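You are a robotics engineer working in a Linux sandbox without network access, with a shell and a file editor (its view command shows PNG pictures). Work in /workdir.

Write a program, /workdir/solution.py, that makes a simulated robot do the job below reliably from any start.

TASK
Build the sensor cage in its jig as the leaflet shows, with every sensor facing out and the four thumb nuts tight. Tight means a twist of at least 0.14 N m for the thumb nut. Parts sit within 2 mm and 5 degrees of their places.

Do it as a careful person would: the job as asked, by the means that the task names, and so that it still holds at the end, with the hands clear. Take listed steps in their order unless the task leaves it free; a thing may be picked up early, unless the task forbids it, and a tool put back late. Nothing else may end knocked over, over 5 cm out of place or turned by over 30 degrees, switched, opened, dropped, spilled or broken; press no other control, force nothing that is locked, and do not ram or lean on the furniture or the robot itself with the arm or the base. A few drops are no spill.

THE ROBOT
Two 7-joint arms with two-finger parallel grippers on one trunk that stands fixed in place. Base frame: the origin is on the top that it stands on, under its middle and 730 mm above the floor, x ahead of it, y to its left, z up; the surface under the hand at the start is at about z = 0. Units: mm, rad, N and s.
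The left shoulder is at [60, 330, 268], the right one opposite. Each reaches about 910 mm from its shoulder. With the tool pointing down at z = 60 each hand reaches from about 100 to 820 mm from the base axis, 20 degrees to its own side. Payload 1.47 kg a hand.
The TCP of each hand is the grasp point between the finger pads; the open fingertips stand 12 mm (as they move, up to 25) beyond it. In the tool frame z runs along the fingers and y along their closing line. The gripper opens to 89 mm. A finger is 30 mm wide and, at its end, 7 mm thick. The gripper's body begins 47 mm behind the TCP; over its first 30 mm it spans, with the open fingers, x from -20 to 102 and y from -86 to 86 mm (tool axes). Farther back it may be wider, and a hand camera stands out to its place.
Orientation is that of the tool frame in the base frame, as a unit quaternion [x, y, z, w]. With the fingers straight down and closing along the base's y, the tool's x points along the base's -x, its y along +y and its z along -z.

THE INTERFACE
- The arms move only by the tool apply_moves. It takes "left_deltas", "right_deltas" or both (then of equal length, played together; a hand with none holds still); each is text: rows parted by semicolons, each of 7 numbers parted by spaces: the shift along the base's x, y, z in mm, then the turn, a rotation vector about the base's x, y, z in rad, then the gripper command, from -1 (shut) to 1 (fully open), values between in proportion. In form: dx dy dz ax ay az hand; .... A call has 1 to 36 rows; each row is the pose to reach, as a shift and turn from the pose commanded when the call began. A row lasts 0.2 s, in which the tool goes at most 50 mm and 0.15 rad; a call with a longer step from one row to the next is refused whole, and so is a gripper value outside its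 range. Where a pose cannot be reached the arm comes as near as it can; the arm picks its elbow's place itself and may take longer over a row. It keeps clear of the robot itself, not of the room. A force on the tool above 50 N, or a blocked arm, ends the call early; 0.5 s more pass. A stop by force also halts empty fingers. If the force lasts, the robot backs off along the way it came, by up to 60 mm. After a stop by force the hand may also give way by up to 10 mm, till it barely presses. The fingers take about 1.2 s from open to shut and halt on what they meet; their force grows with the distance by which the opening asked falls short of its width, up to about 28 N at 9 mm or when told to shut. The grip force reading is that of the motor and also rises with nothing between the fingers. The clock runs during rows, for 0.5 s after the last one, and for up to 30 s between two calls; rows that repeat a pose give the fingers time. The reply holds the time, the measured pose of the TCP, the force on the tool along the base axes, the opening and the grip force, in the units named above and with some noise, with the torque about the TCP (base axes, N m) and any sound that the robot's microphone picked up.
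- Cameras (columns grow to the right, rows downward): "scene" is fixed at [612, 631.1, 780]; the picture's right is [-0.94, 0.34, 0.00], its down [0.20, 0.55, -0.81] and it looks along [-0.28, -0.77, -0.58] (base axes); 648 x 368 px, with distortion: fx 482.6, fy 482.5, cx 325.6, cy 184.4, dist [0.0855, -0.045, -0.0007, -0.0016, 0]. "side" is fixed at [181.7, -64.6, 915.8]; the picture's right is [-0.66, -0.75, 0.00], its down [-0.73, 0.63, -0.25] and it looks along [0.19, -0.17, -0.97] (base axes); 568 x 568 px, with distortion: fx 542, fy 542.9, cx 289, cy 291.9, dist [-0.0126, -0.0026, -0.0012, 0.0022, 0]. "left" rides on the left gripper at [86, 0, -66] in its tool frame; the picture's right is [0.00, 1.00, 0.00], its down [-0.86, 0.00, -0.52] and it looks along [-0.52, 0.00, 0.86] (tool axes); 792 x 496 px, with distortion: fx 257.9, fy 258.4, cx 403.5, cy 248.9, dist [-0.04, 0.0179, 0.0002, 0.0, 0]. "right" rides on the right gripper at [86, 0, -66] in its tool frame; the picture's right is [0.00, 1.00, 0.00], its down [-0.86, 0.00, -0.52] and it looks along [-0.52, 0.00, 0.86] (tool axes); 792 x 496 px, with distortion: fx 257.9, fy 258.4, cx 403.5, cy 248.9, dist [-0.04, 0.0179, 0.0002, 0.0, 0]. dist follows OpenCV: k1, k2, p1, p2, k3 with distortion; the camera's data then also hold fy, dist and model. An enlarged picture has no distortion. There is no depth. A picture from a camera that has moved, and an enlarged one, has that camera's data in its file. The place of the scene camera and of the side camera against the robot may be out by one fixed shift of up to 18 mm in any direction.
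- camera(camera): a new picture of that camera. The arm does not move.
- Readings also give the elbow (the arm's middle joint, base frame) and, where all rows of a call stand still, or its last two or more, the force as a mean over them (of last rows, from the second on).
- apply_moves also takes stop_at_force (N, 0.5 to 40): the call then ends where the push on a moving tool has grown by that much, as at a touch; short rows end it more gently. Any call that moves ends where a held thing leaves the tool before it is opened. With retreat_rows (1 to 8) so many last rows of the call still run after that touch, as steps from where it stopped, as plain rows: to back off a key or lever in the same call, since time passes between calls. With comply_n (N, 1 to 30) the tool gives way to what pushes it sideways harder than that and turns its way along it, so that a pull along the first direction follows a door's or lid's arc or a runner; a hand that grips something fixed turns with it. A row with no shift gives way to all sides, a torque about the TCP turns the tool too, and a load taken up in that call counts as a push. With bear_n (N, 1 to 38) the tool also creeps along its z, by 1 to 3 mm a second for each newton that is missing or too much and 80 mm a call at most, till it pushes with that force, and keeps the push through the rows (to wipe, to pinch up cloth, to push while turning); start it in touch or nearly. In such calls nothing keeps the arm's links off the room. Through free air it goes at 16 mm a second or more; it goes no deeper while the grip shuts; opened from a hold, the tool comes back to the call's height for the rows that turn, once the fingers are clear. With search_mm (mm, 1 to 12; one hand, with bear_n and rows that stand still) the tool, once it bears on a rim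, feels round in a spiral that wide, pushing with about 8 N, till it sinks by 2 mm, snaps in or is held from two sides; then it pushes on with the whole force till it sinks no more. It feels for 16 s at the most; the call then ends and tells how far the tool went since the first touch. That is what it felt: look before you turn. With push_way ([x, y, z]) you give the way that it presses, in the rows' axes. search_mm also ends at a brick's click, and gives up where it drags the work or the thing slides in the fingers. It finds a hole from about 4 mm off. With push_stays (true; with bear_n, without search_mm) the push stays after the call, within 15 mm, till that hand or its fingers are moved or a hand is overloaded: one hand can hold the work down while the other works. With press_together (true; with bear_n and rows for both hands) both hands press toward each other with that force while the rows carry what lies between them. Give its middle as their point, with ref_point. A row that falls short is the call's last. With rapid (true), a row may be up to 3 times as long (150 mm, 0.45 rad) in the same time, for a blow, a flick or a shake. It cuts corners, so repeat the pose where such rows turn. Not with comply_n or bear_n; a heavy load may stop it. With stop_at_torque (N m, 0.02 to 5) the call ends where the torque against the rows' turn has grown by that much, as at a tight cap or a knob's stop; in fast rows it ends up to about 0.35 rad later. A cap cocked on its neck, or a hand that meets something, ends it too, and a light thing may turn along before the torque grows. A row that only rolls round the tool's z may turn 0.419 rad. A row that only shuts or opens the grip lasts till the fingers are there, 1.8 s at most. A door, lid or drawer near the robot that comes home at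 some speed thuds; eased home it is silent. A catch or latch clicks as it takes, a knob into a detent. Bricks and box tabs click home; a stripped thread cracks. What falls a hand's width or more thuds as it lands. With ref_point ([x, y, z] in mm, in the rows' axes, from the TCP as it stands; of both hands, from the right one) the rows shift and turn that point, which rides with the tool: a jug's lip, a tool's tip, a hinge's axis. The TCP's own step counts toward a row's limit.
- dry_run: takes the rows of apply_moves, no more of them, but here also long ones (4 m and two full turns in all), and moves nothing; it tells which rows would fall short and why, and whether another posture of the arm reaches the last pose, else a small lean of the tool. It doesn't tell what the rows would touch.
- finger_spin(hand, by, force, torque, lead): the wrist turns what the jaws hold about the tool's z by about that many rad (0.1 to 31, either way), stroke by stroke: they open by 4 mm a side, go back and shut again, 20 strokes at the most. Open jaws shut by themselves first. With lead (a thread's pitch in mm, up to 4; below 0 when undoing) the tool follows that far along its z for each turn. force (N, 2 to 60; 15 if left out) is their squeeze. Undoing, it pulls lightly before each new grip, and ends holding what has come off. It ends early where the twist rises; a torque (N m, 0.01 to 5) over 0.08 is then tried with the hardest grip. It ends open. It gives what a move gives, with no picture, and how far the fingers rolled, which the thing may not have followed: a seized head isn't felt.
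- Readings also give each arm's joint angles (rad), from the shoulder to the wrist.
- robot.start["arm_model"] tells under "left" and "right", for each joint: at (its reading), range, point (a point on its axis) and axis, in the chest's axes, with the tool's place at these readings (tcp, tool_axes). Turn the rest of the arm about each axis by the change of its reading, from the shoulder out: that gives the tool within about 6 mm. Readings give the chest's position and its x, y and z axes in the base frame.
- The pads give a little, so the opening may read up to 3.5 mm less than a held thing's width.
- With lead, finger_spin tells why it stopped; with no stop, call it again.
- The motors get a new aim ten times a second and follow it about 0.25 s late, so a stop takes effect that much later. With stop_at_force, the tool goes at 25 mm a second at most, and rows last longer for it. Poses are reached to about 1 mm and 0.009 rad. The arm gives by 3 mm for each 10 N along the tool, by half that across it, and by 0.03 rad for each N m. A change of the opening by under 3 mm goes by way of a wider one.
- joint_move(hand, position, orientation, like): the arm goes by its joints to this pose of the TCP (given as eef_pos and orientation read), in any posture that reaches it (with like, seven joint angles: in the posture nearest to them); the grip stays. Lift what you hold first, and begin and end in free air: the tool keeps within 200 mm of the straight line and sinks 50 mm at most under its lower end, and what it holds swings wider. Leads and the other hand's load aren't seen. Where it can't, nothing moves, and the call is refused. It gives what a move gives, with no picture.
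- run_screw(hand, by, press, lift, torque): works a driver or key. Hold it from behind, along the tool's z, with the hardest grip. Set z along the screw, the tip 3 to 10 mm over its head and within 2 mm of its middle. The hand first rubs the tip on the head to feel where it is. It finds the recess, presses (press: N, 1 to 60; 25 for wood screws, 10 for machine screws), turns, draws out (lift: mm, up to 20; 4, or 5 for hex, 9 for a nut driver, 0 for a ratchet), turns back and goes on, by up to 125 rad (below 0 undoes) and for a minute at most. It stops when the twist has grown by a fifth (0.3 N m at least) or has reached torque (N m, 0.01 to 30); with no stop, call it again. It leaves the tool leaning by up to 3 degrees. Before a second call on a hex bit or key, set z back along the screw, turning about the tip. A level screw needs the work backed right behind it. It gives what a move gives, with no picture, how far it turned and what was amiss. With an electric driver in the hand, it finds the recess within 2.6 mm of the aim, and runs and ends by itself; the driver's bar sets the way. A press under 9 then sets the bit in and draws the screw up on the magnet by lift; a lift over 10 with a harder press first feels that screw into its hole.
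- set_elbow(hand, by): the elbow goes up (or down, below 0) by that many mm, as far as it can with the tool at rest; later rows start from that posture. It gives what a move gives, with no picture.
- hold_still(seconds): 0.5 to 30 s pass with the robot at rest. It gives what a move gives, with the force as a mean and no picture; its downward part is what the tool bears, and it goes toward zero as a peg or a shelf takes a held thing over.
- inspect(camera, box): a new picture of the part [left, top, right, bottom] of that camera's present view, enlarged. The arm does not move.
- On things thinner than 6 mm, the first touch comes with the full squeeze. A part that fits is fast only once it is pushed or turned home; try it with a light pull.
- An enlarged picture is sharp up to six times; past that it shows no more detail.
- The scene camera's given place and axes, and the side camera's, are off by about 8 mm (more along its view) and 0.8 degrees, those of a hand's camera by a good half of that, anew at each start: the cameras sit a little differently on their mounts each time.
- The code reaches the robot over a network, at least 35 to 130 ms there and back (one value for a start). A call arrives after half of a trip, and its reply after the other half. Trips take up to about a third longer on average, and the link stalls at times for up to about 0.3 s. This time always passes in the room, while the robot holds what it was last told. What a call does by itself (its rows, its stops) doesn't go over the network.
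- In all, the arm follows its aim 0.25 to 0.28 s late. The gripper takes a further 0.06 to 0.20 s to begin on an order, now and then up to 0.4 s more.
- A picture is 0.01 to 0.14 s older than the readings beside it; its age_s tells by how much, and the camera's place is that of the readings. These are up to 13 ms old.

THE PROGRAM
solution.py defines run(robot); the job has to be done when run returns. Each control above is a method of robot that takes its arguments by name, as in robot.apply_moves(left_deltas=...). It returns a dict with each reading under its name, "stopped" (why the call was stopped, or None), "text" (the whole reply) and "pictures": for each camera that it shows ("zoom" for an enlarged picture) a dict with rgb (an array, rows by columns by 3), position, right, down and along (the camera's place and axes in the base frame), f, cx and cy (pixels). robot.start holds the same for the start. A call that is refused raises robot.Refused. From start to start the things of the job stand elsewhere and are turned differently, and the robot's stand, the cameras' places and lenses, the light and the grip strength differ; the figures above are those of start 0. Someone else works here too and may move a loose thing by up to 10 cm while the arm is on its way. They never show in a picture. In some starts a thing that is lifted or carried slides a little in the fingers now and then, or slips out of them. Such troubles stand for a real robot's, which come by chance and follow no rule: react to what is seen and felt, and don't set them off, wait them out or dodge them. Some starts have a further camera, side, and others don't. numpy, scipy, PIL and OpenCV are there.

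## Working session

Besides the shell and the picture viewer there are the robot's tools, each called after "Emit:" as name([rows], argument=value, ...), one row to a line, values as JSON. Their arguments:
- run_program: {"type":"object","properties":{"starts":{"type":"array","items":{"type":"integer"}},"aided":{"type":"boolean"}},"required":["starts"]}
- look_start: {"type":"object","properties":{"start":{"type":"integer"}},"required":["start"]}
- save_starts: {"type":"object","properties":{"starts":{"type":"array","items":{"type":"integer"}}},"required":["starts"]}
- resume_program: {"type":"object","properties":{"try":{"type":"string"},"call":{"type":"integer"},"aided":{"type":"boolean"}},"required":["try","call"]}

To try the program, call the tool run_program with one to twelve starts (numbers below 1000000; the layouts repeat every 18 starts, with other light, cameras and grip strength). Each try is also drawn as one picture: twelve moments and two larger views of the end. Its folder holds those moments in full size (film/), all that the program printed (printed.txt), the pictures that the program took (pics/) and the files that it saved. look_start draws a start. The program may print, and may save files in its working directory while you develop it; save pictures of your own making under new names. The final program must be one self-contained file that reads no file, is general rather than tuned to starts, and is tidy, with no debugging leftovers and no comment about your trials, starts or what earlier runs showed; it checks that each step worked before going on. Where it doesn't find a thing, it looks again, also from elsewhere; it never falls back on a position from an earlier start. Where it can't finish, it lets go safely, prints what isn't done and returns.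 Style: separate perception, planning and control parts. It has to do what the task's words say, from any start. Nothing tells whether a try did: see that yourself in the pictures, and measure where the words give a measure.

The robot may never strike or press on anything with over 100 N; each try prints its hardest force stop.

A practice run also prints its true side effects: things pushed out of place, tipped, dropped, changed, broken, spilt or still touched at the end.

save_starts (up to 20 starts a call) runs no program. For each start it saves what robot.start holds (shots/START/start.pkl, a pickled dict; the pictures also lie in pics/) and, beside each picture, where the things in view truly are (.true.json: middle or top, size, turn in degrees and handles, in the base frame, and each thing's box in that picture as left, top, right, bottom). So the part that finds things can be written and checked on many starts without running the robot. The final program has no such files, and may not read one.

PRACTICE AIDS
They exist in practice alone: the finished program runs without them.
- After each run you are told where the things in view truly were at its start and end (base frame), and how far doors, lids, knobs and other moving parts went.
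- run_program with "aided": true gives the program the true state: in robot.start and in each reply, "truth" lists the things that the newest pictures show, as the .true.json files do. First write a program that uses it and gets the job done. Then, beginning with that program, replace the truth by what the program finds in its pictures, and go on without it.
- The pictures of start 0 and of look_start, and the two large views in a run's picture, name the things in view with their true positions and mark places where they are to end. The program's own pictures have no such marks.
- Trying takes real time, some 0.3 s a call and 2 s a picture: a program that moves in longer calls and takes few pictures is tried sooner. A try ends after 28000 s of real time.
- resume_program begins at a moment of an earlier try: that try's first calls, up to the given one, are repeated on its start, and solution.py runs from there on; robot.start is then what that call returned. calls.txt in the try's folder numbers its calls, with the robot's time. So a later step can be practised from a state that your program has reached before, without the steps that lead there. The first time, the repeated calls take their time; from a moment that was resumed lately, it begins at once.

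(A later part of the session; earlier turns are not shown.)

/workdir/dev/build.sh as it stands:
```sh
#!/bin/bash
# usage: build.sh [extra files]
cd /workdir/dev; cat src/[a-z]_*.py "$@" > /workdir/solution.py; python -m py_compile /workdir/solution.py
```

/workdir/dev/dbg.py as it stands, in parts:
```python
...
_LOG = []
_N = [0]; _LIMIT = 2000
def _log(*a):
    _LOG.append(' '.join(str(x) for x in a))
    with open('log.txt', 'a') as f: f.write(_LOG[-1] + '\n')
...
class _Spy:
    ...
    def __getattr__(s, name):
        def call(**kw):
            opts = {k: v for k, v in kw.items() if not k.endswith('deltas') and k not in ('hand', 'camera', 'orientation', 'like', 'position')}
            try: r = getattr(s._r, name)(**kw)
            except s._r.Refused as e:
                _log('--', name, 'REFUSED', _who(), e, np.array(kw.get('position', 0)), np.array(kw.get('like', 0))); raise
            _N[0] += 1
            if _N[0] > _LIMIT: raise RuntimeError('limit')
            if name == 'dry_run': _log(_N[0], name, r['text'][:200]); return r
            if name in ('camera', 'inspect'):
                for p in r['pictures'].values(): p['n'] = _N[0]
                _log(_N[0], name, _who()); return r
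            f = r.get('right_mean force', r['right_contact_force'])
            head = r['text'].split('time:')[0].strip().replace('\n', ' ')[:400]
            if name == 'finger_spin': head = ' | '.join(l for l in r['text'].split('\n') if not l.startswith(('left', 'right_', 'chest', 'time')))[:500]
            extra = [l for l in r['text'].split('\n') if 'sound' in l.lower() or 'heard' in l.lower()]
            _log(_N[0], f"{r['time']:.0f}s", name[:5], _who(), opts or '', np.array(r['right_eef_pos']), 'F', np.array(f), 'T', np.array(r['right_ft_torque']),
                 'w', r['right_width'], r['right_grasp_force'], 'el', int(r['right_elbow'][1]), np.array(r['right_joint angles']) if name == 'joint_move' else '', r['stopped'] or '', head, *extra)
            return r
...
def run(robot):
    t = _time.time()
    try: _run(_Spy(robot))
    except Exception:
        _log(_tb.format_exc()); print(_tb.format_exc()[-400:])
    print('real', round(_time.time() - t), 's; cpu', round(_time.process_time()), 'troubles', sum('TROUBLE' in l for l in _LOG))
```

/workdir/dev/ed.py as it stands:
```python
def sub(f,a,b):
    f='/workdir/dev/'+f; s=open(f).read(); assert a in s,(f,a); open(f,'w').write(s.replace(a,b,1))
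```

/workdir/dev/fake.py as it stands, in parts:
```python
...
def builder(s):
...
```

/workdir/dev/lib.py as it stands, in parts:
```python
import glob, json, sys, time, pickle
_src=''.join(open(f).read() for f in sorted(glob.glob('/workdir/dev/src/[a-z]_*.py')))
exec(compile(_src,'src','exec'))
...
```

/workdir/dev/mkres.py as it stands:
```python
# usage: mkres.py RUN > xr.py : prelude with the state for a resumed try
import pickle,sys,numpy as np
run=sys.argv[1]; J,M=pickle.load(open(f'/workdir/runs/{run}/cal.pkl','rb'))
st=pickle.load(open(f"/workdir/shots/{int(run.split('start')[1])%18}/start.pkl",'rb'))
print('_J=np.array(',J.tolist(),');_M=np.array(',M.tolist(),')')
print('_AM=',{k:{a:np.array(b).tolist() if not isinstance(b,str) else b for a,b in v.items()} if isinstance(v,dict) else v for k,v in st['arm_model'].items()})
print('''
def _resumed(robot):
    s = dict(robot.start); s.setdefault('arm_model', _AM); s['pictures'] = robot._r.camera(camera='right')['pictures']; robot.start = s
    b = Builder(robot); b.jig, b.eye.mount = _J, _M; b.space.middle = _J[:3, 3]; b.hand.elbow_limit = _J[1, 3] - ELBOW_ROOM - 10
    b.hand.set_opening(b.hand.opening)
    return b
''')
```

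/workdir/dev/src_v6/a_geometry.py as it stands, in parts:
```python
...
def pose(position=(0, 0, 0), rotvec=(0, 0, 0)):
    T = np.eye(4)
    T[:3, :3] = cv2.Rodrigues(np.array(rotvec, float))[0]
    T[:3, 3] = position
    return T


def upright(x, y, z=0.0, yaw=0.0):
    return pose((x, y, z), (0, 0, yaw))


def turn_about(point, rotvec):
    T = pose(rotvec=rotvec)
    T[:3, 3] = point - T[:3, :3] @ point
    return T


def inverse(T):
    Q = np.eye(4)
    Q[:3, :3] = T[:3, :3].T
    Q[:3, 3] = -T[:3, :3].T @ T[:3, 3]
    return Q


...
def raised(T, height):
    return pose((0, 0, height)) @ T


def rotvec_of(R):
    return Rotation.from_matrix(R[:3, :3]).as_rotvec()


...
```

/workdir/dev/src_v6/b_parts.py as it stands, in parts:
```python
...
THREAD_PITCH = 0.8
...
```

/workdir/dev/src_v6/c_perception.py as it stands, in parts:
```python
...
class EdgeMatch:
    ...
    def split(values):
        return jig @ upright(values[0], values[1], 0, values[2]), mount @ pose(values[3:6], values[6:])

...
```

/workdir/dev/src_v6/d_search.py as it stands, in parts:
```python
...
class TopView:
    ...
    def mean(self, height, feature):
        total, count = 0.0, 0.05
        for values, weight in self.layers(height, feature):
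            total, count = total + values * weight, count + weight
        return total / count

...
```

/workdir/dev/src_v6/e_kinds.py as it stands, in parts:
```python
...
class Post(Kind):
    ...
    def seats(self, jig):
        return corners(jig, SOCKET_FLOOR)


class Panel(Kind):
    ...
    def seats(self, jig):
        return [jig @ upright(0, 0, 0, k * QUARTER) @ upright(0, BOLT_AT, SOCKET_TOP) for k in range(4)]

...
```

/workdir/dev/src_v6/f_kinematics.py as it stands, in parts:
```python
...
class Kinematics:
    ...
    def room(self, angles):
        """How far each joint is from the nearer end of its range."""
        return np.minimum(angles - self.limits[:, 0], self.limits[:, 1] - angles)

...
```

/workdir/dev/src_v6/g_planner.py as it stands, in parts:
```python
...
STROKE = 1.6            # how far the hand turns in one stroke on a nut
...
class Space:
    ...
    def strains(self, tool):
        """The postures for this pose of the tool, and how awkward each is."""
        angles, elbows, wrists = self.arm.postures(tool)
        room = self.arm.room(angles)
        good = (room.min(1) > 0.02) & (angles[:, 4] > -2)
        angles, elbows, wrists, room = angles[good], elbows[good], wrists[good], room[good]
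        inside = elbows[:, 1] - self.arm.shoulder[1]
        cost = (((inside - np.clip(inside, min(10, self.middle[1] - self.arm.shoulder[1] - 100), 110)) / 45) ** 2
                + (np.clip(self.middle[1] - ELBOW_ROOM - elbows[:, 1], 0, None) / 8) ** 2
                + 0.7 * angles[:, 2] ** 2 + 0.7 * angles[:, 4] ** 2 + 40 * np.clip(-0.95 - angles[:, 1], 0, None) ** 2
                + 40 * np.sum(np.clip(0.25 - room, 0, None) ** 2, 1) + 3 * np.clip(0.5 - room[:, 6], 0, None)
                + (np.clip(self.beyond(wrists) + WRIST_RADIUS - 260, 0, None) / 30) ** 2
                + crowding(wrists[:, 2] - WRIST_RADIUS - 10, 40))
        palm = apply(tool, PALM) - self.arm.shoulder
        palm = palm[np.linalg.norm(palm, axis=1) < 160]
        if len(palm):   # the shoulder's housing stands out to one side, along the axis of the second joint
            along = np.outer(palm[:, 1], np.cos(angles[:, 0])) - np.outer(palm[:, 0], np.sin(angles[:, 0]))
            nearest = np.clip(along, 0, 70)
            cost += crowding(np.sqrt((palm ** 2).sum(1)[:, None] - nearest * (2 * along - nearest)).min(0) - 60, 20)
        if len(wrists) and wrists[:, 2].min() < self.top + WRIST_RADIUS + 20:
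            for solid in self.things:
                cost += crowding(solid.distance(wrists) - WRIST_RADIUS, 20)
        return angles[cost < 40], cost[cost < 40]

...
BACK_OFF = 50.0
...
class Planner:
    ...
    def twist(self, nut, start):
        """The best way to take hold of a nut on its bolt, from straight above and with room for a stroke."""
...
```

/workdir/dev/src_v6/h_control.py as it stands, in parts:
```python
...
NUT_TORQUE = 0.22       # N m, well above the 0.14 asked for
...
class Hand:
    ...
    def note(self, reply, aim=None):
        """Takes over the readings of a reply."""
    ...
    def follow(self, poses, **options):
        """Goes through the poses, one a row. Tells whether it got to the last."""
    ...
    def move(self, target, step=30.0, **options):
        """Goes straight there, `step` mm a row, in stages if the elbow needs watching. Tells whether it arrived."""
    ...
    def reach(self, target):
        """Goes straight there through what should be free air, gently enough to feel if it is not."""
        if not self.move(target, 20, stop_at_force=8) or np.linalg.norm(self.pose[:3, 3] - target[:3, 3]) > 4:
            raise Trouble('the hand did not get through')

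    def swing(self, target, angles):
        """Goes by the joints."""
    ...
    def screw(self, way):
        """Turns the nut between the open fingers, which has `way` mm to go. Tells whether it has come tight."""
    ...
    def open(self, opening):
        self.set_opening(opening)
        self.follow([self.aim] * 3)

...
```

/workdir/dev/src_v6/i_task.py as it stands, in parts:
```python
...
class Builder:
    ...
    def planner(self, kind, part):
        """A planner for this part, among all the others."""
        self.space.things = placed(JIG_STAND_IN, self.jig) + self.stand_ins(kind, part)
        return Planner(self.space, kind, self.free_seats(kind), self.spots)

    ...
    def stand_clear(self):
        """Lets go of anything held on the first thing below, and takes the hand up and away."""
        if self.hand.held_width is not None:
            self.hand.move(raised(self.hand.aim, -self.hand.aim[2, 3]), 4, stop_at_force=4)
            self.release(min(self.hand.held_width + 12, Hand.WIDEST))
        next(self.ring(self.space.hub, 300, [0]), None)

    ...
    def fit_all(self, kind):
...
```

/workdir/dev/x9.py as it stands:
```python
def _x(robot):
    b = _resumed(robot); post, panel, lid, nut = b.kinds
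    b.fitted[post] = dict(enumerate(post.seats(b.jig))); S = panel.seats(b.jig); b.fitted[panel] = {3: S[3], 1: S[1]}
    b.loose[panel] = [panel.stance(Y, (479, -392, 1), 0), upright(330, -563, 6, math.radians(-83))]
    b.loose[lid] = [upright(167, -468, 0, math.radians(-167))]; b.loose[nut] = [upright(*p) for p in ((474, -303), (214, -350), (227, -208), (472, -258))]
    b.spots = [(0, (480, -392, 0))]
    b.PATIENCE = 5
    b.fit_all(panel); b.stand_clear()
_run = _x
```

```bash
cd /workdir/dev; W=200 ./lg 027_start183 400 422 | grep -v "FIT\|LOCATE"; W=200 ./lg 027_start181 498 507 | grep -v "FIT\|LOCATE"; grep "PLAN" ../runs/027_*/log.txt | awk '{print}' | grep -o "\[[^]]*\] [0-9]*s$" | tr -d '[]' | awk '{print $4}' | sort -n | tail -12 | tr '\n' ' '
```

```text
400 934s joint examine>travel [379.6 -106. 189.5] F [0.1 0.9 -0.4] T [-0.01 0.02 0.] w 28.9 0.0 el -329 [0.38 -0.23 0.23 2.39 0.06 0.97 1.26] 
=== STEP thumb nut fitted [0]
402 943s joint examine>travel [215.5 -140.3 196.] F [-0.1 -0.8 -0.3] T [-0.01 -0.03 0.02] w 28.9 0.2 el -335 [0.24 -0.72 0.69 2.61 0.22 1.35 -1.59] 
404 946s joint examine>travel [215.5 -140.5 195.5] F [-0.8 1.1 -0.5] T [0. 0.03 0.03] w 28.9 0.1 el -330 [0.2 -0.74 0.72 2.61 0.25 1.36 -0.22] 
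 PLAN 3.9 2.58 [216.77 -150.36 27.27] yaw 157.5 up [-0. -0.] w 19.3 [0. 0. 7.5] [0.13 -1.02 0.62 2.79 0.54 1.32 -2.41] 3s
406 955s joint pick>approach>travel [216.6 -150.5 189.5] F [0.3 -0.1 0.2] T [0. 0.01 -0.01] w 28.9 0.0 el -341 [0.19 -0.99 0.57 2.8 0.5 1.29 -2.37] 
407 956s joint pick>approach [216.7 -150.4 189.6] F [0.4 0.2 0.1] T [0.01 0.01 0.] w 28.9 0.0 el -335 [0.15 -1.01 0.6 2.79 0.52 1.31 -2.4] 
408 959s apply pick>approach sf8 [216. -151.6 141.6] F [0.5 -1. -0.2] T [-0.02 0.02 -0.01] w 28.9 0.0 el -336 
409 962s apply pick>approach sf8 [216. -150.8 77.8] F [0.3 -0.1 0.3] T [-0.02 -0.01 -0.01] w 28.9 0.0 el -321 
411 964s apply pick>approach [216. -151.3 67.1] F [-0.5 -0.7 -0.4] T [0.02 -0.01 -0.03] w 28.9 0.0 el -330 
412 967s apply pick>approach sf6 [216.2 -151.3 26.5] F [-0.1 0.5 0.5] T [-0.01 0. -0.04] w 28.9 0.0 el -317 
413 968s apply pick [216.2 -151.3 26.5] F [0.16 -0.03 0.31] T [-0.01 -0.01 -0.02] w 19.6 28.3 el -317 
414 970s apply pick sf15 [216.6 -150.4 47.] F [-0.1 0.4 -0.4] T [0. 0. 0.] w 19.6 28.0 el -332 
415 972s apply pick [216.6 -150.4 46.9] F [0.02 0.01 -0.07] T [-0.01 -0.01 0.02] w 19.6 28.1 el -332 
416 973s apply pick>rise [216.2 -150.1 96.4] F [0.3 -0.2 -0.3] T [0. -0.01 0.02] w 19.6 28.0 el -363 
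417 974s joint pick>rise [216.6 -150.9 96.9] F [-0.7 0. -0.4] T [0.02 0.01 0.] w 19.6 27.8 el -328 [0.19 -0.82 0.79 2.97 0.7 0.95 -2.41] 
418 975s apply pick>rise [216.4 -150.7 145.6] F [-0.2 -0.2 0.1] T [0. -0.01 0.] w 19.6 27.6 el -340 
419 976s joint pick>rise [216.5 -150.7 146.9] F [-0.5 0.1 -0.2] T [-0.05 0. 0.01] w 19.6 27.7 el -333 [0.16 -0.97 0.7 2.88 0.62 1.18 -2.41] 
420 977s apply pick>rise [216. -150. 189.7] F [0.3 0.6 -0.4] T [-0.04 -0.03 0.01] w 19.6 27.7 el -327 
 HOLD 55 moved [-0.03 0.08 -0.44] [0. 0. -0.] sup 0.94 far 0.4 
 DELIVER 1.42 seat 2 [291.36 -194.33 88.5] z [0. 0. 1.] tool [291.19 -194.26 115.7] yaw 157.4 up [0.12 -0.05] [0.08 -0.75 0.41 2.74 0.31 1.14 -2.49] off [0. 0. 0.] [-0. 0. -0.]
422 979s joint deliver>travel [291.4 -194.9 190.] F [-0.8 0.1 -0.1] T [-0.01 -0.01 -0.01] w 19.6 27.8 el -321 [0.08 -0.76 0.41 2.74 0.31 1.14 -2.5] 
498 1305s apply pick>approach sf8 [113.6 0.8 78.6] F [1.3 0.1 0.6] T [0.01 0.01 0.] w 28.6 0.1 el -278 
500 1306s apply pick>approach [111.5 -1.5 68.7] F [0. 0.9 0.5] T [0.02 0.01 0.01] w 28.6 0.0 el -271 
501 1309s apply pick>approach sf6 [102.7 -9.5 31.3] F [0.4 -0.1 0.6] T [-0.01 -0.01 -0.03] w 28.6 0.1 el -256 
502 1310s apply pick [102.8 -9.5 31.4] F [-0.25 -0.22 0.26] T [0.01 -0.01 -0.01] w 19.8 28.4 el -256 
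503 1312s apply pick sf15 [103.6 -9.4 50.8] F [-0.1 0.8 -1.2] T [0.02 -0.01 -0.05] w 19.8 27.4 el -266 
504 1314s apply pick [103.5 -9.6 50.7] F [-0.07 -0.04 -0.2] T [-0.01 0.02 0.01] w 19.8 27.9 el -266 
505 1315s apply pick>rise [102.6 -10.4 193.3] F [-0.8 -0.2 0.4] T [-0.02 0.01 0.01] w 19.8 28.2 el -343 
 HOLD 62 moved [-0.01 0.18 0.06] [-0. -0.06 0.01] sup 0.98 far 0.2 
 DELIVER 2.68 seat 1 [291.73 -105.65 88.5] z [0. 0. 1.] tool [287.36 -107.43 119.51] yaw 22.1 up [15.83 6.43] [0.44 -0.24 0.25 2.36 0.15 1.31 0.23] off [0. 0. 0.] [-0. 0. 0.]
507 1318s joint deliver>travel [286.4 -107.1 193.1] F [-0.4 0. -0.7] T [-0.01 -0.01 0.01] w 19.8 28.2 el -326 [0.44 -0.24 0.25 2.36 0.15 1.31 0.23] 
2.86 2.86 2.86 2.88 2.89 2.9 2.9 2.9 2.9 2.9 2.91 2.95 
```

```bash
cd /workdir/dev; cat ed.py; cat > /tmp/e10.py <<'E'
from ed import sub
sub('h_control', '''NUT_TORQUE = 0.22       # N m, well above the 0.14 asked for
''', '''NUT_TORQUE = 0.22       # N m, well above the 0.14 asked for
LEAST_TORQUE = 0.17     # what will do where the fingers slip on the nut before that
''')
sub('h_control', '''            distance = np.linalg.norm(target[:3, 3] - self.aim[:3, 3])
            share = 50 / distance if distance > 65 and self.elbow[1] < self.elbow_limit + 35 else 1
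            count = math.ceil(share * max(distance / step, np.linalg.norm(rotvec_of(target @ inverse(self.aim))) / 0.13, 1))
''', '''            distance = np.linalg.norm(target[:3, 3] - self.aim[:3, 3])
            stage = max(25.0, 1.5 * (self.elbow[1] - self.elbow_limit))
            share = stage / distance if distance > stage + 8 else 1
            count = math.ceil(share * max(distance / step, np.linalg.norm(rotvec_of(target @ inverse(self.aim))) / 0.13, 1))
''')
sub('h_control', '''        start, opening, lead = self.aim, self.opening, THREAD_PITCH * STROKE / (2 * math.pi)
        for gone in np.arange(lead, way + 4, lead):
            self.note(self.robot.finger_spin(hand=self.name, by=STROKE, force=60, torque=NUT_TORQUE, lead=THREAD_PITCH))
            if 'torque asked for' in self.stopped:
                return True
            if self.stopped:
                self.open(opening)
            if not self.move(raised(start, -min(gone, way))):
                break
        return False
''', '''        start, angles, opening, lead = self.aim, self.angles, self.opening, THREAD_PITCH * STROKE / (2 * math.pi)
        for gone in np.arange(lead, way + 4, lead):
            torque = NUT_TORQUE if gone < way + 2 else LEAST_TORQUE
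            self.note(self.robot.finger_spin(hand=self.name, by=STROKE, force=60, torque=torque, lead=THREAD_PITCH))
            if 'torque asked for' in self.stopped:
                return True
            if self.stopped:
                self.open(opening)
            self.wind_back(raised(start, -min(gone, way)), angles)
        return False

    def wind_back(self, target, angles):
        """Takes up the posture from before a stroke again: on the spot if only the hand has turned, else in free air."""
        if np.abs(self.angles - angles)[:6].max() < 0.2:
            with contextlib.suppress(self.robot.Refused):
                return self.swing(target, angles)
        self.move(raised(self.aim, BACK_OFF))
        self.swing(raised(target, BACK_OFF), angles)
        self.reach(target)
''')
sub('g_planner', '''        good = (room.min(1) > 0.02) & (angles[:, 4] > -2)
''', '''        good = (room.min(1) > 0.02) & (room[:, 3] > 0.12) & (angles[:, 4] > -2)
''')
E
PYTHONPATH=. python /tmp/e10.py
sed -i "s/if name == 'joint_move' else ''/if name in ('joint_move', 'finger_spin') else ''/" dbg.py
python - <<'E'
s=open('/workdir/dev/dbg.py').read()
s=s.replace("""            extra = [l for l in""","""            if 'out of reach' in r['text']: head += ' SHORT: ' + ' '.join(l for l in r['text'].split('\\n') if 'out of reach' in l)[:300]
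            for m in __import__('re').findall(r'hardest press[^\\n]*', r['text']): _PRESS[:] = [m]
            extra = [l for l in""")
s=s.replace("_N = [0]; _LIMIT = 2000","_N = [0]; _LIMIT = 2000; _PRESS = []")
s=s.replace("sum('TROUBLE' in l for l in _LOG))","sum('TROUBLE' in l for l in _LOG), 'blocked', sum('was blocked' in l for l in _LOG), *_PRESS)")
open('/workdir/dev/dbg.py','w').write(s)
E
python mkres.py 027_start193 > xr.py
cat > x10.py <<'E'
def _x(robot):
    b = _resumed(robot); h = b.hand
    if h.pose[0, 3] < 230:
        start, angles = h.aim, h.angles
        _log('ANGLES', angles)
        print(h.screw(4.5))
    else:
        start, angles = h.aim, h.angles
        for tq in (0.22, 0.19, 0.17, 0.17):
            h.note(robot.finger_spin(hand='right', by=STROKE, force=60, torque=tq, lead=THREAD_PITCH))
            h.wind_back(start, angles)
        for dz in (0, -1.5):
            h.move(raised(start, dz)); h.open(0); a = h.aim
            for ang in (0.02, 0.04, 0.08, 0.15, 0.3, 0.5):
                T = turn_about(a[:3, 3], -ang * Z) @ a
                h.follow([T] * 4)
                print(dz, ang, np.mean([robot.hold_still(seconds=0.5)['right_ft_torque'][2] for _ in range(6)]).round(3), h.squeeze)
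            h.open(29); h.wind_back(start, angles)
_run = _x
E
./build.sh dbg.py xr.py x10.py
```

```text
def sub(f,a,b):
    f='/workdir/dev/'+f; s=open(f).read(); assert a in s,(f,a); open(f,'w').write(s.replace(a,b,1))Traceback (most recent call last):
  File "/tmp/e10.py", line 2, in <module>
    sub('h_control', '''NUT_TORQUE = 0.22       # N m, well above the 0.14 asked for
    ~~~^^^^^^^^^^^^^^^^^^^^^^^^^^^^^^^^^^^^^^^^^^^^^^^^^^^^^^^^^^^^^^^^^^^^^^^^^^^^^
    ''', '''NUT_TORQUE = 0.22       # N m, well above the 0.14 asked for
    ^^^^^^^^^^^^^^^^^^^^^^^^^^^^^^^^^^^^^^^^^^^^^^^^^^^^^^^^^^^^^^^^^^^^
    LEAST_TORQUE = 0.17     # what will do where the fingers slip on the nut before that
    ^^^^^^^^^^^^^^^^^^^^^^^^^^^^^^^^^^^^^^^^^^^^^^^^^^^^^^^^^^^^^^^^^^^^^^^^^^^^^^^^^^^^
    ''')
    ^^^^
  File "/workdir/dev/ed.py", line 2, in sub
    f='/workdir/dev/'+f; s=open(f).read(); assert a in s,(f,a); open(f,'w').write(s.replace(a,b,1))
                           ~~~~^^^
FileNotFoundError: [Errno 2] No such file or directory: '/workdir/dev/h_control'
```

Emit:
resume_program(try="runs/027_start193", call=530)

```text
start 193: the program ran to its end; ended at 1914 s after 101 calls; force stops 0; side effects: none; picture: runs/028_start193/film.png
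truly, at the start (base frame, mm): corner post middle [220.0, -169.0, 46.0], turned -71.0 degrees; sensor panel middle [332.0, -472.0, 41.0], turned -96.0 degrees; corner post middle [235.0, -214.0, 46.0], turned -71.0 degrees; sensor panel middle [368.0, -476.0, 41.0], turned -96.0 degrees; corner post middle [269.0, -152.0, 46.0], turned -71.0 degrees; sensor panel middle [404.0, -480.0, 41.0], turned -96.0 degrees; corner post middle [284.0, -198.0, 46.0], turned -71.0 degrees; sensor panel middle [440.0, -484.0, 41.0], turned -96.0 degrees; slip ring panel middle [6.0, -526.0, 17.0], turned -130.0 degrees; thumb nut middle [366.0, -350.0, 6.0], turned -20.0 degrees; thumb nut middle [31.0, -238.0, 6.0], turned -100.0 degrees; thumb nut middle [427.0, -224.0, 6.0], turned 168.0 degrees; thumb nut middle [362.0, -188.0, 6.0], turned -126.0 degrees; insulating tape middle [536.0, -70.0, 10.0], turned 165.0 degrees; glue stick middle [636.0, -70.0, 49.0], turned -70.0 degrees; motor driver module middle [307.0, -12.0, 21.0], turned 0.0 degrees
truly, at the end (base frame, mm): corner post middle [281.0, -394.0, 48.0], turned -90.0 degrees; sensor panel middle [190.0, -349.0, 50.0], turned -90.0 degrees; corner post middle [281.0, -305.0, 48.0], turned -90.0 degrees; sensor panel middle [237.0, -396.0, 50.0], turned 0.0 degrees; corner post middle [193.0, -305.0, 48.0], turned -90.0 degrees; sensor panel middle [236.0, -303.0, 50.0], turned -180.0 degrees; corner post middle [192.0, -394.0, 48.0], turned -90.0 degrees; sensor panel middle [283.0, -349.0, 50.0], turned 90.0 degrees; slip ring panel middle [237.0, -350.0, 103.0], turned 0.0 degrees; thumb nut middle [280.0, -394.0, 94.0], turned -53.0 degrees; thumb nut middle [31.0, -238.0, 6.0], turned -100.0 degrees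; thumb nut middle [280.0, -306.0, 94.0], turned 138.0 degrees; thumb nut middle [362.0, -188.0, 6.0], turned -126.0 degrees; cage base middle [236.0, -350.0, 52.0], turned -90.0 degrees; peg board middle [207.0, -199.0, 12.0], turned -72.0 degrees; panel rack middle [388.0, -478.0, 10.0], turned -96.0 degrees
False
real 538 s; cpu 3 troubles 0 blocked 0
```

Emit:
resume_program(try="runs/027_start157", call=421)

```text
start 157: the program ran to its end; ended at 1097 s after 2 calls; force stops 0; side effects: none; picture: runs/029_start157/film.png
truly, at the start (base frame, mm): corner post middle [220.0, -169.0, 46.0], turned -71.0 degrees; sensor panel middle [332.0, -472.0, 41.0], turned -96.0 degrees; corner post middle [235.0, -214.0, 46.0], turned -71.0 degrees; sensor panel middle [368.0, -476.0, 41.0], turned -96.0 degrees; corner post middle [269.0, -152.0, 46.0], turned -71.0 degrees; sensor panel middle [404.0, -480.0, 41.0], turned -96.0 degrees; corner post middle [284.0, -198.0, 46.0], turned -71.0 degrees; sensor panel middle [440.0, -484.0, 41.0], turned -96.0 degrees; slip ring panel middle [6.0, -526.0, 17.0], turned -130.0 degrees; thumb nut middle [366.0, -350.0, 6.0], turned -20.0 degrees; thumb nut middle [31.0, -238.0, 6.0], turned -100.0 degrees; thumb nut middle [427.0, -224.0, 6.0], turned 168.0 degrees; thumb nut middle [362.0, -188.0, 6.0], turned -126.0 degrees; motor driver module middle [307.0, -12.0, 21.0], turned 0.0 degrees; gyro module middle [307.0, 42.0, 15.0], turned -90.0 degrees; purple blade fuse middle [241.0, -12.0, 19.0], turned -90.0 degrees
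truly, at the end (base frame, mm): corner post middle [280.0, -393.0, 48.0], turned -90.0 degrees; sensor panel middle [232.0, -339.0, 14.0], turned -95.0 degrees; corner post middle [280.0, -306.0, 48.0], turned -90.0 degrees; sensor panel middle [236.0, -396.0, 50.0], turned 0.0 degrees; corner post middle [191.0, -305.0, 48.0], turned -90.0 degrees; sensor panel middle [238.0, -306.0, 14.0], turned 90.0 degrees; corner post middle [192.0, -394.0, 48.0], turned -92.0 degrees; sensor panel middle [282.0, -349.0, 50.0], turned 90.0 degrees; slip ring panel middle [236.0, -350.0, 103.0], turned 0.0 degrees; thumb nut middle [366.0, -350.0, 6.0], turned -20.0 degrees; thumb nut middle [31.0, -238.0, 6.0], turned -100.0 degrees; thumb nut middle [280.0, -306.0, 94.0], turned 130.0 degrees; thumb nut middle [362.0, -188.0, 6.0], turned -126.0 degrees; cage base middle [236.0, -350.0, 52.0], turned -90.0 degrees; peg board middle [206.0, -198.0, 12.0], turned -71.0 degrees; panel rack middle [388.0, -478.0, 10.0], turned -97.0 degrees
Traceback (most recent call last):
  File "solution.py", line 2154, in run
    try: _run(_Spy(robot))
         ~~~~^^^^^^^^^^^^^
  File "solution.py", line 2177, in _x
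    h.wind_back(start, angles)
    ^^^^^^^^^^^
AttributeError: 'Hand' object has no attribute 'wind_back'

real 14 s; cpu 2 troubles 0 blocked 0
```

```bash
cd /workdir/dev; W=330 ./lg 028_start193 0 8; head -3 ../runs/028_start193/log.txt; W=330 ./lg 029_start157 0 8;  cat > ed.py <<'E'
import os
def sub(f,a,b):
    f='/workdir/dev/'+f
    if not os.path.exists(f): f=f.replace('/dev/','/dev/src/')+'.py'
    s=open(f).read(); assert a in s,(f,a); open(f,'w').write(s.replace(a,b,1))
E
PYTHONPATH=. python /tmp/e10.py && ./build.sh dbg.py xr.py x10.py && echo BUILT
```

```text
ANGLES [0.99 -0.61 -0.53 2.85 2.76 -0.86 -1.95]
1 1396s finge {'by': 1.6, 'force': 60, 'torque': 0.22, 'lead': 0.8} [192.6 -305.6 120.4] F [0. -0.01 0.09] T [0.04 -0.04 -0.01] w 0.0 19.7 el -453 [0.99 -0.61 -0.52 2.85 2.76 -0.86 -1.95] the jaws are shut, and hold nothing fingers rolled: 0.0 | strokes: 0 | stopped: the jaws are shut, and hold nothing
2 1398s apply [192.6 -305.6 120.3] F [0.06 0.01 0.02] T [0. 0.03 0.03] w 28.7 0.0 el -453 
3 1399s apply [192.6 -305.6 120.3] F [0.5 0. 0.2] T [0. 0. -0.06] w 28.7 0.1 el -453 
4 1401s finge {'by': 1.6, 'force': 60, 'torque': 0.22, 'lead': 0.8} [192.6 -305.6 120.3] F [-0.13 0.02 -0.29] T [0.03 0.01 -0.02] w 0.0 19.7 el -455 [0.99 -0.61 -0.53 2.85 2.76 -0.86 -1.95] the jaws are shut, and hold nothing fingers rolled: 0.0 | strokes: 0 | stopped: the jaws are shut, and hold nothing
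5 1403s apply [192.6 -305.6 120.2] F [-0.09 -0.07 -0.11] T [-0.01 -0.01 0.] w 28.6 0.0 el -455 
6 1404s apply [192.6 -305.6 120.2] F [-0.6 -0.8 0.3] T [-0.01 -0.01 -0.02] w 28.6 0.1 el -455 
7 1406s finge {'by': 1.6, 'force': 60, 'torque': 0.22, 'lead': 0.8} [192.6 -305.6 120.2] F [0.08 -0.05 -0.19] T [-0.01 0. -0.01] w 0.2 19.7 el -452 [0.99 -0.61 -0.53 2.85 2.76 -0.86 -1.95] the jaws are shut, and hold nothing fingers rolled: 0.0 | strokes: 0 | stopped: the jaws are shut, and hold nothing
8 1408s apply [192.6 -305.6 120.2] F [-0.06 -0.14 0.24] T [-0.04 -0.01 0.02] w 28.9 0.2 el -452 
ANGLES [ 0.99 -0.61 -0.53  2.85  2.76 -0.86 -1.95]
1 1396s finge  {'by': 1.6, 'force': 60, 'torque': 0.22, 'lead': 0.8} [ 192.6 -305.6  120.4] F [ 0.   -0.01  0.09] T [ 0.04 -0.04 -0.01] w 0.0 19.7 el -453 [ 0.99 -0.61 -0.52  2.85  2.76 -0.86 -1.95] the jaws are shut, and hold nothing fingers rolled: 0.0 | strokes: 0 | stopped: the jaws are shut, and hold nothing
2 1398s apply   [ 192.6 -305.6  120.3] F [0.06 0.01 0.02] T [0.   0.03 0.03] w 28.7 0.0 el -453   
1 1097s finge {'by': 1.6, 'force': 60, 'torque': 0.22, 'lead': 0.8} [281.8 -304.6 116.] F [0.09 0.07 -0.12] T [0.01 -0.01 0.02] w 30.4 0.0 el -222 [-0.4 -0.9 0.61 2.99 0.55 1.03 2.45] fingers rolled: 1.606 | strokes: 2
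Traceback (most recent call last):
 File "solution.py", line 2154, in run
 try: _run(_Spy(robot))
 ~~~~^^^^^^^^^^^^^
 File "solution.py", line 2177, in _x
 h.wind_back(start, angles)
 ^^^^^^^^^^^
AttributeError: 'Hand' object has no attribute 'wind_back'

BUILT
```

```bash
cd /workdir/dev; python - <<'E'
s=open('x10.py').read()
s=s.replace("""        start, angles = h.aim, h.angles
        _log('ANGLES', angles)
        print(h.screw(4.5))
""","""        post, panel, lid, nut = b.kinds
        for k in (post, panel, lid): b.fitted[k] = dict(enumerate(k.seats(b.jig)))
        S = nut.seats(b.jig); b.fitted[nut] = {0: S[0], 3: S[3]}; b.tight = {0, 3}
        b.loose[nut] = [upright(31, -238), upright(362, -188)]; b.spots = [(0, (366, -350, 0))]
        b.PATIENCE = 6
        b.fit_all(nut); b.stand_clear()
""")
open('x10.py','w').write(s)
E
./build.sh dbg.py xr.py x10.py && echo BUILT
```

```text
BUILT
```

Emit:
resume_program(try="runs/027_start157", call=421)

```text
start 157: the program ran to its end; ended at 1263 s after 103 calls; force stops 0; side effects: none; picture: runs/030_start157/film.png
truly, at the start (base frame, mm): corner post middle [220.0, -169.0, 46.0], turned -71.0 degrees; sensor panel middle [332.0, -472.0, 41.0], turned -96.0 degrees; corner post middle [235.0, -214.0, 46.0], turned -71.0 degrees; sensor panel middle [368.0, -476.0, 41.0], turned -96.0 degrees; corner post middle [269.0, -152.0, 46.0], turned -71.0 degrees; sensor panel middle [404.0, -480.0, 41.0], turned -96.0 degrees; corner post middle [284.0, -198.0, 46.0], turned -71.0 degrees; sensor panel middle [440.0, -484.0, 41.0], turned -96.0 degrees; slip ring panel middle [6.0, -526.0, 17.0], turned -130.0 degrees; thumb nut middle [366.0, -350.0, 6.0], turned -20.0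 degrees; thumb nut middle [31.0, -238.0, 6.0], turned -100.0 degrees; thumb nut middle [427.0, -224.0, 6.0], turned 168.0 degrees; thumb nut middle [362.0, -188.0, 6.0], turned -126.0 degrees; motor driver module middle [307.0, -12.0, 21.0], turned 0.0 degrees; gyro module middle [307.0, 42.0, 15.0], turned -90.0 degrees; purple blade fuse middle [241.0, -12.0, 19.0], turned -90.0 degrees
truly, at the end (base frame, mm): corner post middle [280.0, -394.0, 48.0], turned -90.0 degrees; sensor panel middle [232.0, -340.0, 14.0], turned -96.0 degrees; corner post middle [281.0, -306.0, 48.0], turned -90.0 degrees; sensor panel middle [236.0, -396.0, 50.0], turned 0.0 degrees; corner post middle [192.0, -305.0, 48.0], turned -90.0 degrees; sensor panel middle [238.0, -307.0, 14.0], turned 90.0 degrees; corner post middle [192.0, -394.0, 48.0], turned -92.0 degrees; sensor panel middle [282.0, -350.0, 50.0], turned 89.0 degrees; slip ring panel middle [236.0, -350.0, 103.0], turned -1.0 degrees; thumb nut middle [366.0, -350.0, 6.0], turned -20.0 degrees; thumb nut middle [31.0, -238.0, 6.0], turned -100.0 degrees; thumb nut middle [280.0, -306.0, 94.0], turned 128.0 degrees; thumb nut middle [362.0, -188.0, 6.0], turned -126.0 degrees; cage base middle [236.0, -350.0, 52.0], turned -90.0 degrees; peg board middle [206.0, -198.0, 12.0], turned -71.0 degrees; panel rack middle [388.0, -478.0, 10.0], turned -97.0 degrees
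0 0.02 0.092 19.6
0 0.04 0.073 19.7
0 0.08 0.072 20.1
0 0.15 0.008 19.7
0 0.3 -0.03 20.1
0 0.5 0.065 19.3
-1.5 0.02 0.067 20.0
-1.5 0.04 0.088 19.7
-1.5 0.08 0.06 19.8
-1.5 0.15 0.01 19.4
-1.5 0.3 -0.025 20.2
-1.5 0.5 0.07 20.1
real 268 s; cpu 2 troubles 0 blocked 0
```

Emit:
resume_program(try="runs/027_start193", call=530)

```text
start 193: the program ran to its end; ended at 1502 s after 45 calls; force stops 0; side effects: none; picture: runs/031_start193/film.png
truly, at the start (base frame, mm): corner post middle [220.0, -169.0, 46.0], turned -71.0 degrees; sensor panel middle [332.0, -472.0, 41.0], turned -96.0 degrees; corner post middle [235.0, -214.0, 46.0], turned -71.0 degrees; sensor panel middle [368.0, -476.0, 41.0], turned -96.0 degrees; corner post middle [269.0, -152.0, 46.0], turned -71.0 degrees; sensor panel middle [404.0, -480.0, 41.0], turned -96.0 degrees; corner post middle [284.0, -198.0, 46.0], turned -71.0 degrees; sensor panel middle [440.0, -484.0, 41.0], turned -96.0 degrees; slip ring panel middle [6.0, -526.0, 17.0], turned -130.0 degrees; thumb nut middle [366.0, -350.0, 6.0], turned -20.0 degrees; thumb nut middle [31.0, -238.0, 6.0], turned -100.0 degrees; thumb nut middle [427.0, -224.0, 6.0], turned 168.0 degrees; thumb nut middle [362.0, -188.0, 6.0], turned -126.0 degrees; insulating tape middle [536.0, -70.0, 10.0], turned 165.0 degrees; glue stick middle [636.0, -70.0, 49.0], turned -70.0 degrees; motor driver module middle [307.0, -12.0, 21.0], turned 0.0 degrees
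truly, at the end (base frame, mm): corner post middle [280.0, -394.0, 48.0], turned -90.0 degrees; sensor panel middle [190.0, -349.0, 50.0], turned -90.0 degrees; corner post middle [280.0, -306.0, 48.0], turned -90.0 degrees; sensor panel middle [237.0, -396.0, 50.0], turned 0.0 degrees; sensor panel middle [237.0, -303.0, 50.0], turned 180.0 degrees; corner post middle [192.0, -394.0, 48.0], turned -90.0 degrees; sensor panel middle [283.0, -350.0, 50.0], turned 90.0 degrees; slip ring panel middle [236.0, -350.0, 103.0], turned -1.0 degrees; thumb nut middle [31.0, -238.0, 6.0], turned -100.0 degrees; thumb nut middle [280.0, -306.0, 94.0], turned 138.0 degrees; thumb nut middle [362.0, -188.0, 6.0], turned -126.0 degrees; orange blade fuse middle [175.0, -12.0, 19.0], turned -90.0 degrees; purple blade fuse middle [241.0, -12.0, 19.0], turned -90.0 degrees; peg board middle [207.0, -199.0, 12.0], turned -72.0 degrees; orange terminal plug middle [173.0, 42.0, 19.0], turned -90.0 degrees; voltage regulator middle [241.0, 42.0, 20.0], turned 0.0 degrees
Trouble with a thumb nut: it is not where it was expected.
Trouble with a thumb nut: it is not where it was expected.
Trouble with a thumb nut: it is not where it was expected.
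Traceback (most recent call last):
  File "solution.py", line 2165, in run
    try: _run(_Spy(robot))
         ~~~~^^^^^^^^^^^^^
  File "solution.py", line 2186, in _x
    b.fit_all(nut); b.stand_clear()
    ~~~~~~~~~^^^^^
  File "solution.py", line 2009, in fit_all
    raise Trouble(f'a {kind.name} could not be fitted')
<run_path>.Trouble: a thumb nut could not be fitted

real 211 s; cpu 142 troubles 4 blocked 0
```

```bash
cd /workdir/dev; W=280 ./lg 030_start157 0 12 | sed -E 's/F \[[^]]*\] //'; ./tr 031_start193 3 1 | head -30
```

```text
1 1098s finge {'by': 1.6, 'force': 60, 'torque': 0.22, 'lead': 0.8} [281.8 -305.2 115.9] T [0.01 -0.01 0.02] w 30.4 0.0 el -222 [-0.41 -0.9 0.61 2.99 0.55 1.03 2.45] fingers rolled: 1.606 | strokes: 2
2 1100s apply [282.1 -305. 166.1] T [0.01 -0.02 0.02] w 29.2 0.0 el -215 
3 1102s joint [280.9 -305.1 166.2] T [-0.01 0.01 -0.01] w 29.2 0.1 el -321 [-0.02 -0.9 0.13 2.91 0.11 1.13 1.17] 
4 1105s apply sf8 [280.6 -304.8 116.1] T [0.01 0.02 -0.01] w 29.2 0.1 el -318 
5 1118s finge {'by': 1.6, 'force': 60, 'torque': 0.19, 'lead': 0.8} [280.3 -304.7 115.6] T [-0.01 0.01 0.] w 30.4 0.0 el -299 [-0.09 -0.81 0.26 3.02 0.23 0.93 1.52] the twist at the wrist rose to the torque asked for fingers rolled: 0.367 | strokes: 2 | stopp
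6 1120s joint [280.8 -305.4 116.6] T [0.01 0. 0.] w 30.4 0.0 el -301 [-0.1 -0.81 0.25 3.01 0.23 0.94 1.09] 
7 1134s finge {'by': 1.6, 'force': 60, 'torque': 0.17, 'lead': 0.8} [280.3 -305.2 115.9] T [-0.05 -0.01 0.01] w 30.4 0.1 el -279 [-0.17 -0.83 0.35 3.02 0.31 0.95 1.44] the twist at the wrist rose to the torque asked for fingers rolled: 0.367 | strokes: 2 | st
8 1135s joint [280.8 -305.2 116.] T [0. 0. -0.01] w 30.4 0.0 el -298 [-0.1 -0.81 0.26 3.01 0.23 0.94 1.09] 
9 1149s finge {'by': 1.6, 'force': 60, 'torque': 0.17, 'lead': 0.8} [280.4 -305.1 115.6] T [-0.01 0.01 0.03] w 30.4 0.0 el -278 [-0.18 -0.83 0.35 3.01 0.32 0.95 1.44] the twist at the wrist rose to the torque asked for fingers rolled: 0.367 | strokes: 2 | stopp
10 1150s joint [280.8 -305. 115.8] T [0. -0.02 -0.04] w 30.4 0.0 el -300 [-0.1 -0.81 0.26 3.02 0.23 0.93 1.09] 
11 1152s apply [280.8 -305. 115.7] T [-0.01 0.01 0.01] w 29.2 0.0 el -300 
12 1154s apply [280.3 -305.1 115.5] T [0. 0.1 -0.03] w 20.2 20.6 el -300 
=== STEP thumb nut fitted [0, 3]
 TROUBLE examine it is not where it was expected
 HUNTED thumb nut [31. -238. 6.] [(([30., -238., 4.]), ([0., 0., 1.])), (([364., -189., 3.]), ([-0.1, 0.1, 1.]))] 66s
=== STEP thumb nut fitted [0, 3]
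 TROUBLE examine it is not where it was expected
 HUNTED thumb nut [30.39 -238.16 4.03] [(([30., -238., 4.]), ([0., -0., 1.])), (([363., -189., 4.]), ([-0.1, 0.1, 1.]))] 74s
=== STEP thumb nut fitted [0, 3]
 TROUBLE examine it is not where it was expected
 HUNTED thumb nut [30.46 -238.1 4.32] [(([30., -238., 4.]), ([0., -0., 1.])), (([363., -189., 4.]), ([-0. , 0.1, 1.]))] 68s
 TROUBLE a thumb nut could not be fitted
```

```bash
cd /workdir/dev; cat > /tmp/e11.py <<'E'
from ed import sub
sub('g_planner', '''(room[:, 3] > 0.12) & ''', '')
sub('g_planner', '''        inside = elbows[:, 1] - self.arm.shoulder[1]
''', '''        inside = elbows[:, 1] - self.arm.shoulder[1]
        drift = 400 * np.clip(0.18 - room[:, 3], 0, None)       # an elbow that is folded right up swings out by itself
''')
sub('g_planner', '''ELBOW_ROOM - elbows[:, 1], 0, None) / 8)''', '''ELBOW_ROOM - elbows[:, 1] + drift, 0, None) / 8)''')
E
PYTHONPATH=. python /tmp/e11.py && ./build.sh dbg.py xr.py x10.py && echo BUILT; cat fake.py | head -70
```

```text
BUILT
# offline check of planning over all layouts, from the true places
from lib import *
class R:
    Refused=RuntimeError
def builder(s):
    R.start=pickle.load(open(f'/workdir/shots/{s}/start.pkl','rb'))
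    b=Builder(R); b.jig=upright(*JIGS[s]); b.space.middle=b.jig[:3,3]
    T=truth(s)
    for k in b.kinds:
        h={'corner post':38,'sensor panel':35,'slip ring panel':17,'thumb nut':6}[k.name]
        b.loose[k]=[upright(t['centre'][0],t['centre'][1],t['centre'][2]-h,math.radians(t['yaw'])) for t in T if t['name']==k.name]
    b.spots=[(0,tuple(b.jig[:3,3]+(140,0,0)))]
    b.hand.angles=np.array([0,-.5,0,2.6,0,1,0])
    return b
if __name__=='__main__':
  for s in map(int,sys.argv[1:]):
    b=builder(s); t0=time.time(); out=[]
    for k in b.kinds:
        out.append('|')
        while b.loose[k]:
            part=b.loose[k].pop(0); P=b.planner(k,part)
            c,p=P.plan(part,b.hand.angles)
            if p is None: out.append(f'FAIL{part[:2,3]}'); continue
            d=P.delivery(p.part,p.tool,p.pinch,p.angles)
            e=P.easiest(part,b.hand.angles)
            n=len(b.space.looks(drawn_back(e.tool,BACK_OFF),e.angles,k.look_turn))
            a0,a1=p.angles,d.angles; load=k.bounds(inverse(p.tool)@p.part)
            up=b.space.visit([b.space.over(p.tool,load)],a0)[1]
            h=len(next(b.space.routes(up if up is not None else a0,a1,load)))
            if d.seat is None: b.loose[k].insert(0,d.part)
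            else: b.fitted[k][d.seat]=d.part
            out.append(f"{c:.1f}{'F'*int(a0[4]>2)}{'f'*int(a1[4]>2)}{'L'*round(tilt_of(p.tool)/.27)}{'h'*h}{'!'*(2-n)}{'S'*(d.seat is None)}{'j'*int(min(a0[1],a1[1])<-1.15)}")
            b.hand.angles=a1
    print(s,*out,f'{time.time()-t0:.0f}s',flush=True)
```

```bash
cd /workdir/dev; export OMP_NUM_THREADS=1; cat > t32.py <<'E'
from fake import *
for s in (1,0,8,11,13):
    b=builder(s); post,panel,lid,nut=b.kinds
    for k in b.kinds:
        b.loose[k]=[]
        if k is not nut: b.fitted[k]=dict(enumerate(k.seats(b.jig)))
    for seat in nut.seats(b.jig):
        p=b.planner(nut,seat).twist(raised(seat,4.5),b.hand.angles)
        print(s,seat[:2,3],round(p.cost,1),np.round(p.angles,2) if p.tool is not None else None,flush=True)
E
python t32.py; (python fake.py $(seq 0 17) > fake_out.txt 2>&1 &) ; ./tr 027_start191 4 3 | head -60
```

```text
1 [ 380. -106.] 0.5 [ 0.5  -0.22  0.1   2.38  0.03  0.98  0.2 ]
1 [ 292. -106.] 0.9 [ 0.22 -0.53  0.51  2.59  0.29  1.05  0.13]
1 [ 292. -194.] 0.9 [ 0.12 -0.74  0.37  2.73  0.28  1.13 -0.11]
1 [ 380. -194.] 0.5 [ 0.16 -0.38  0.23  2.52  0.1   1.   -0.08]
0 [ 380. -206.] 0.4 [ 0.41 -0.39 -0.04  2.54 -0.02  0.99 -0.01]
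0 [ 292. -206.] 0.6 [ 0.29 -0.73  0.19  2.76  0.14  1.11 -0.03]
0 [ 292. -294.] 0.7 [ 0.16 -0.86 -0.01  2.83 -0.01  1.17  0.16]
0 [ 380. -294.] 0.4 [ 0.11 -0.47  0.    2.6   0.    1.01  0.11]
8 [ 380. -306.] 0.4 [ 0.08 -0.47 -0.    2.6  -0.    1.01  0.08]
8 [ 292. -306.] 0.7 [ 0.11 -0.86 -0.01  2.83 -0.01  1.17  0.11]
8 [ 292. -394.] 0.6 [-0.26 -0.83 -0.01  2.81 -0.    1.15  0.13]
8 [ 380. -394.] 0.4 [-0.03 -0.46 -0.16  2.58 -0.08  1.01 -0.13]
11 [ 330. -256.] 0.4 [ 0.41 -0.65 -0.14  2.71 -0.09  1.07 -0.04]
11 [ 242. -256.] 2.2 [ 0.36 -1.06  0.02  2.91  0.02  1.29 -0.03]
11 [ 242. -344.] 4.1 [-0.08 -1.14 -0.    2.93 -0.    1.35 -0.08]
11 [ 330. -344.] 0.4 [ 0.02 -0.69 -0.07  2.74 -0.05  1.09 -0.01]
13 [ 280. -306.] 1.0 [ 0.11 -0.93 -0.    2.86 -0.    1.21  0.11]
13 [ 192. -306.] 14.0 [ 0.93 -0.73 -0.41  2.72  2.84 -1.12 -2.  ]
13 [ 192. -394.] 11.3 [ 0.64 -0.81 -0.6   2.71  2.69 -1.19 -0.01]
13 [ 280. -394.] 0.8 [-0.28 -0.88 -0.    2.84 -0.    1.19  0.11]
=== STEP slip ring panel fitted []
 LOCATE 41 slip ring panel [284, 286] [98.47 -449.4 18.18] yaw 87.5 z [-0. 0.01 1.] moved [-1.3 1.06 0.93] [-0.69 -0.09 -0.5] sup 0.57
 PLAN 6.86 3.77 [100.71 -450.44 38.31] yaw -25.0 up [27.14 -12.66] w 22.0 [0. 0. 19.] [-0.88 -0.66 0.08 2.78 -0.16 1.53 -0.35] 1s
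 DELIVER 3.07 seat 0 [285.77 -300.46 86.5] z [0. 0. 1.] tool [286.93 -297.65 124.1] yaw 67.4 up [11.52 27.68] [0.26 -0.44 0.21 2.64 -0.28 1.36 -0.62] off [0. 0. 0.] [-0. -0. -0.]
 TROUBLE deliver>travel it slipped out of the fingers
 HUNTED slip ring panel [286.9 -296.5 169.5] [(([98., -449., 18.]), ([-0., 0., 1.]))] 45s
=== STEP slip ring panel fitted []
 LOCATE 44 slip ring panel [313, 315] [107.37 -446.5 18.24] yaw 91.9 z [-0.01 0.01 1.] moved [8.9 2.9 0.06] [-0.07 -0.33 4.44] sup 0.06
 TROUBLE examine it is not where it was expected
 HUNTED slip ring panel [98.47 -449.4 18.18] [(([98., -449., 18.]), ([-0., 0., 1.]))] 39s
=== STEP slip ring panel fitted []
 LOCATE 45 slip ring panel [332, 334] [96.8 -444.82 23.68] yaw 96.1 z [0.03 -0.07 1.] moved [-1.67 4.58 5.51] [5.06 1.69 8.6] sup 0.04
 TROUBLE examine it is not where it was expected
 HUNTED slip ring panel [98.47 -449.4 18.18] [] 27s
 HUNTED slip ring panel [285.77 -300.46 0.] [] 25s
 HUNTED slip ring panel [455.77 -300.73 0.] [] 23s
--
 HUNTED slip ring panel [285.77 -300.46 0.] [] 24s
 HUNTED slip ring panel [455.77 -300.73 0.] [] 24s
 HUNTED slip ring panel [338.55 -138.86 0.] [] 24s
 HUNTED slip ring panel [148.39 -200.32 0.] [] 24s
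 TROUBLE a slip ring panel could not be fitted
```

Emit:
resume_program(try="runs/027_start193", call=530)

```text
start 193: the program ran to its end; ended at 2007 s after 149 calls; force stops 0; side effects: none; picture: runs/032_start193/film.png
truly, at the start (base frame, mm): corner post middle [220.0, -169.0, 46.0], turned -71.0 degrees; sensor panel middle [332.0, -472.0, 41.0], turned -96.0 degrees; corner post middle [235.0, -214.0, 46.0], turned -71.0 degrees; sensor panel middle [368.0, -476.0, 41.0], turned -96.0 degrees; corner post middle [269.0, -152.0, 46.0], turned -71.0 degrees; sensor panel middle [404.0, -480.0, 41.0], turned -96.0 degrees; corner post middle [284.0, -198.0, 46.0], turned -71.0 degrees; sensor panel middle [440.0, -484.0, 41.0], turned -96.0 degrees; slip ring panel middle [6.0, -526.0, 17.0], turned -130.0 degrees; thumb nut middle [366.0, -350.0, 6.0], turned -20.0 degrees; thumb nut middle [31.0, -238.0, 6.0], turned -100.0 degrees; thumb nut middle [427.0, -224.0, 6.0], turned 168.0 degrees; thumb nut middle [362.0, -188.0, 6.0], turned -126.0 degrees; insulating tape middle [536.0, -70.0, 10.0], turned 165.0 degrees; glue stick middle [636.0, -70.0, 49.0], turned -70.0 degrees; motor driver module middle [307.0, -12.0, 21.0], turned 0.0 degrees
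truly, at the end (base frame, mm): corner post middle [280.0, -394.0, 48.0], turned -90.0 degrees; sensor panel middle [189.0, -349.0, 50.0], turned -90.0 degrees; corner post middle [280.0, -305.0, 48.0], turned -90.0 degrees; sensor panel middle [236.0, -396.0, 50.0], turned 0.0 degrees; corner post middle [192.0, -305.0, 48.0], turned -90.0 degrees; sensor panel middle [236.0, -303.0, 50.0], turned 180.0 degrees; corner post middle [191.0, -394.0, 48.0], turned -90.0 degrees; sensor panel middle [282.0, -349.0, 50.0], turned 90.0 degrees; slip ring panel middle [236.0, -350.0, 103.0], turned 0.0 degrees; thumb nut middle [280.0, -394.0, 94.0], turned -53.0 degrees; thumb nut middle [192.0, -306.0, 95.0], turned -28.0 degrees; thumb nut middle [280.0, -306.0, 94.0], turned 138.0 degrees; thumb nut middle [362.0, -188.0, 6.0], turned -126.0 degrees; cage base middle [236.0, -350.0, 52.0], turned -90.0 degrees; peg board middle [207.0, -199.0, 12.0], turned -72.0 degrees; panel rack middle [388.0, -478.0, 10.0], turned -96.0 degrees
Trouble with a thumb nut: it is not where it was expected.
Trouble with a thumb nut: it is not where it was expected.
Trouble with a thumb nut: it found no way there; nothing moved.
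Traceback (most recent call last):
  File "solution.py", line 2166, in run
    try: _run(_Spy(robot))
         ~~~~^^^^^^^^^^^^^
  File "solution.py", line 2187, in _x
    b.fit_all(nut); b.stand_clear()
    ~~~~~~~~~^^^^^
  File "solution.py", line 2010, in fit_all
    raise Trouble(f'a {kind.name} could not be fitted')
<run_path>.Trouble: a thumb nut could not be fitted

real 707 s; cpu 108 troubles 3 blocked 0
```

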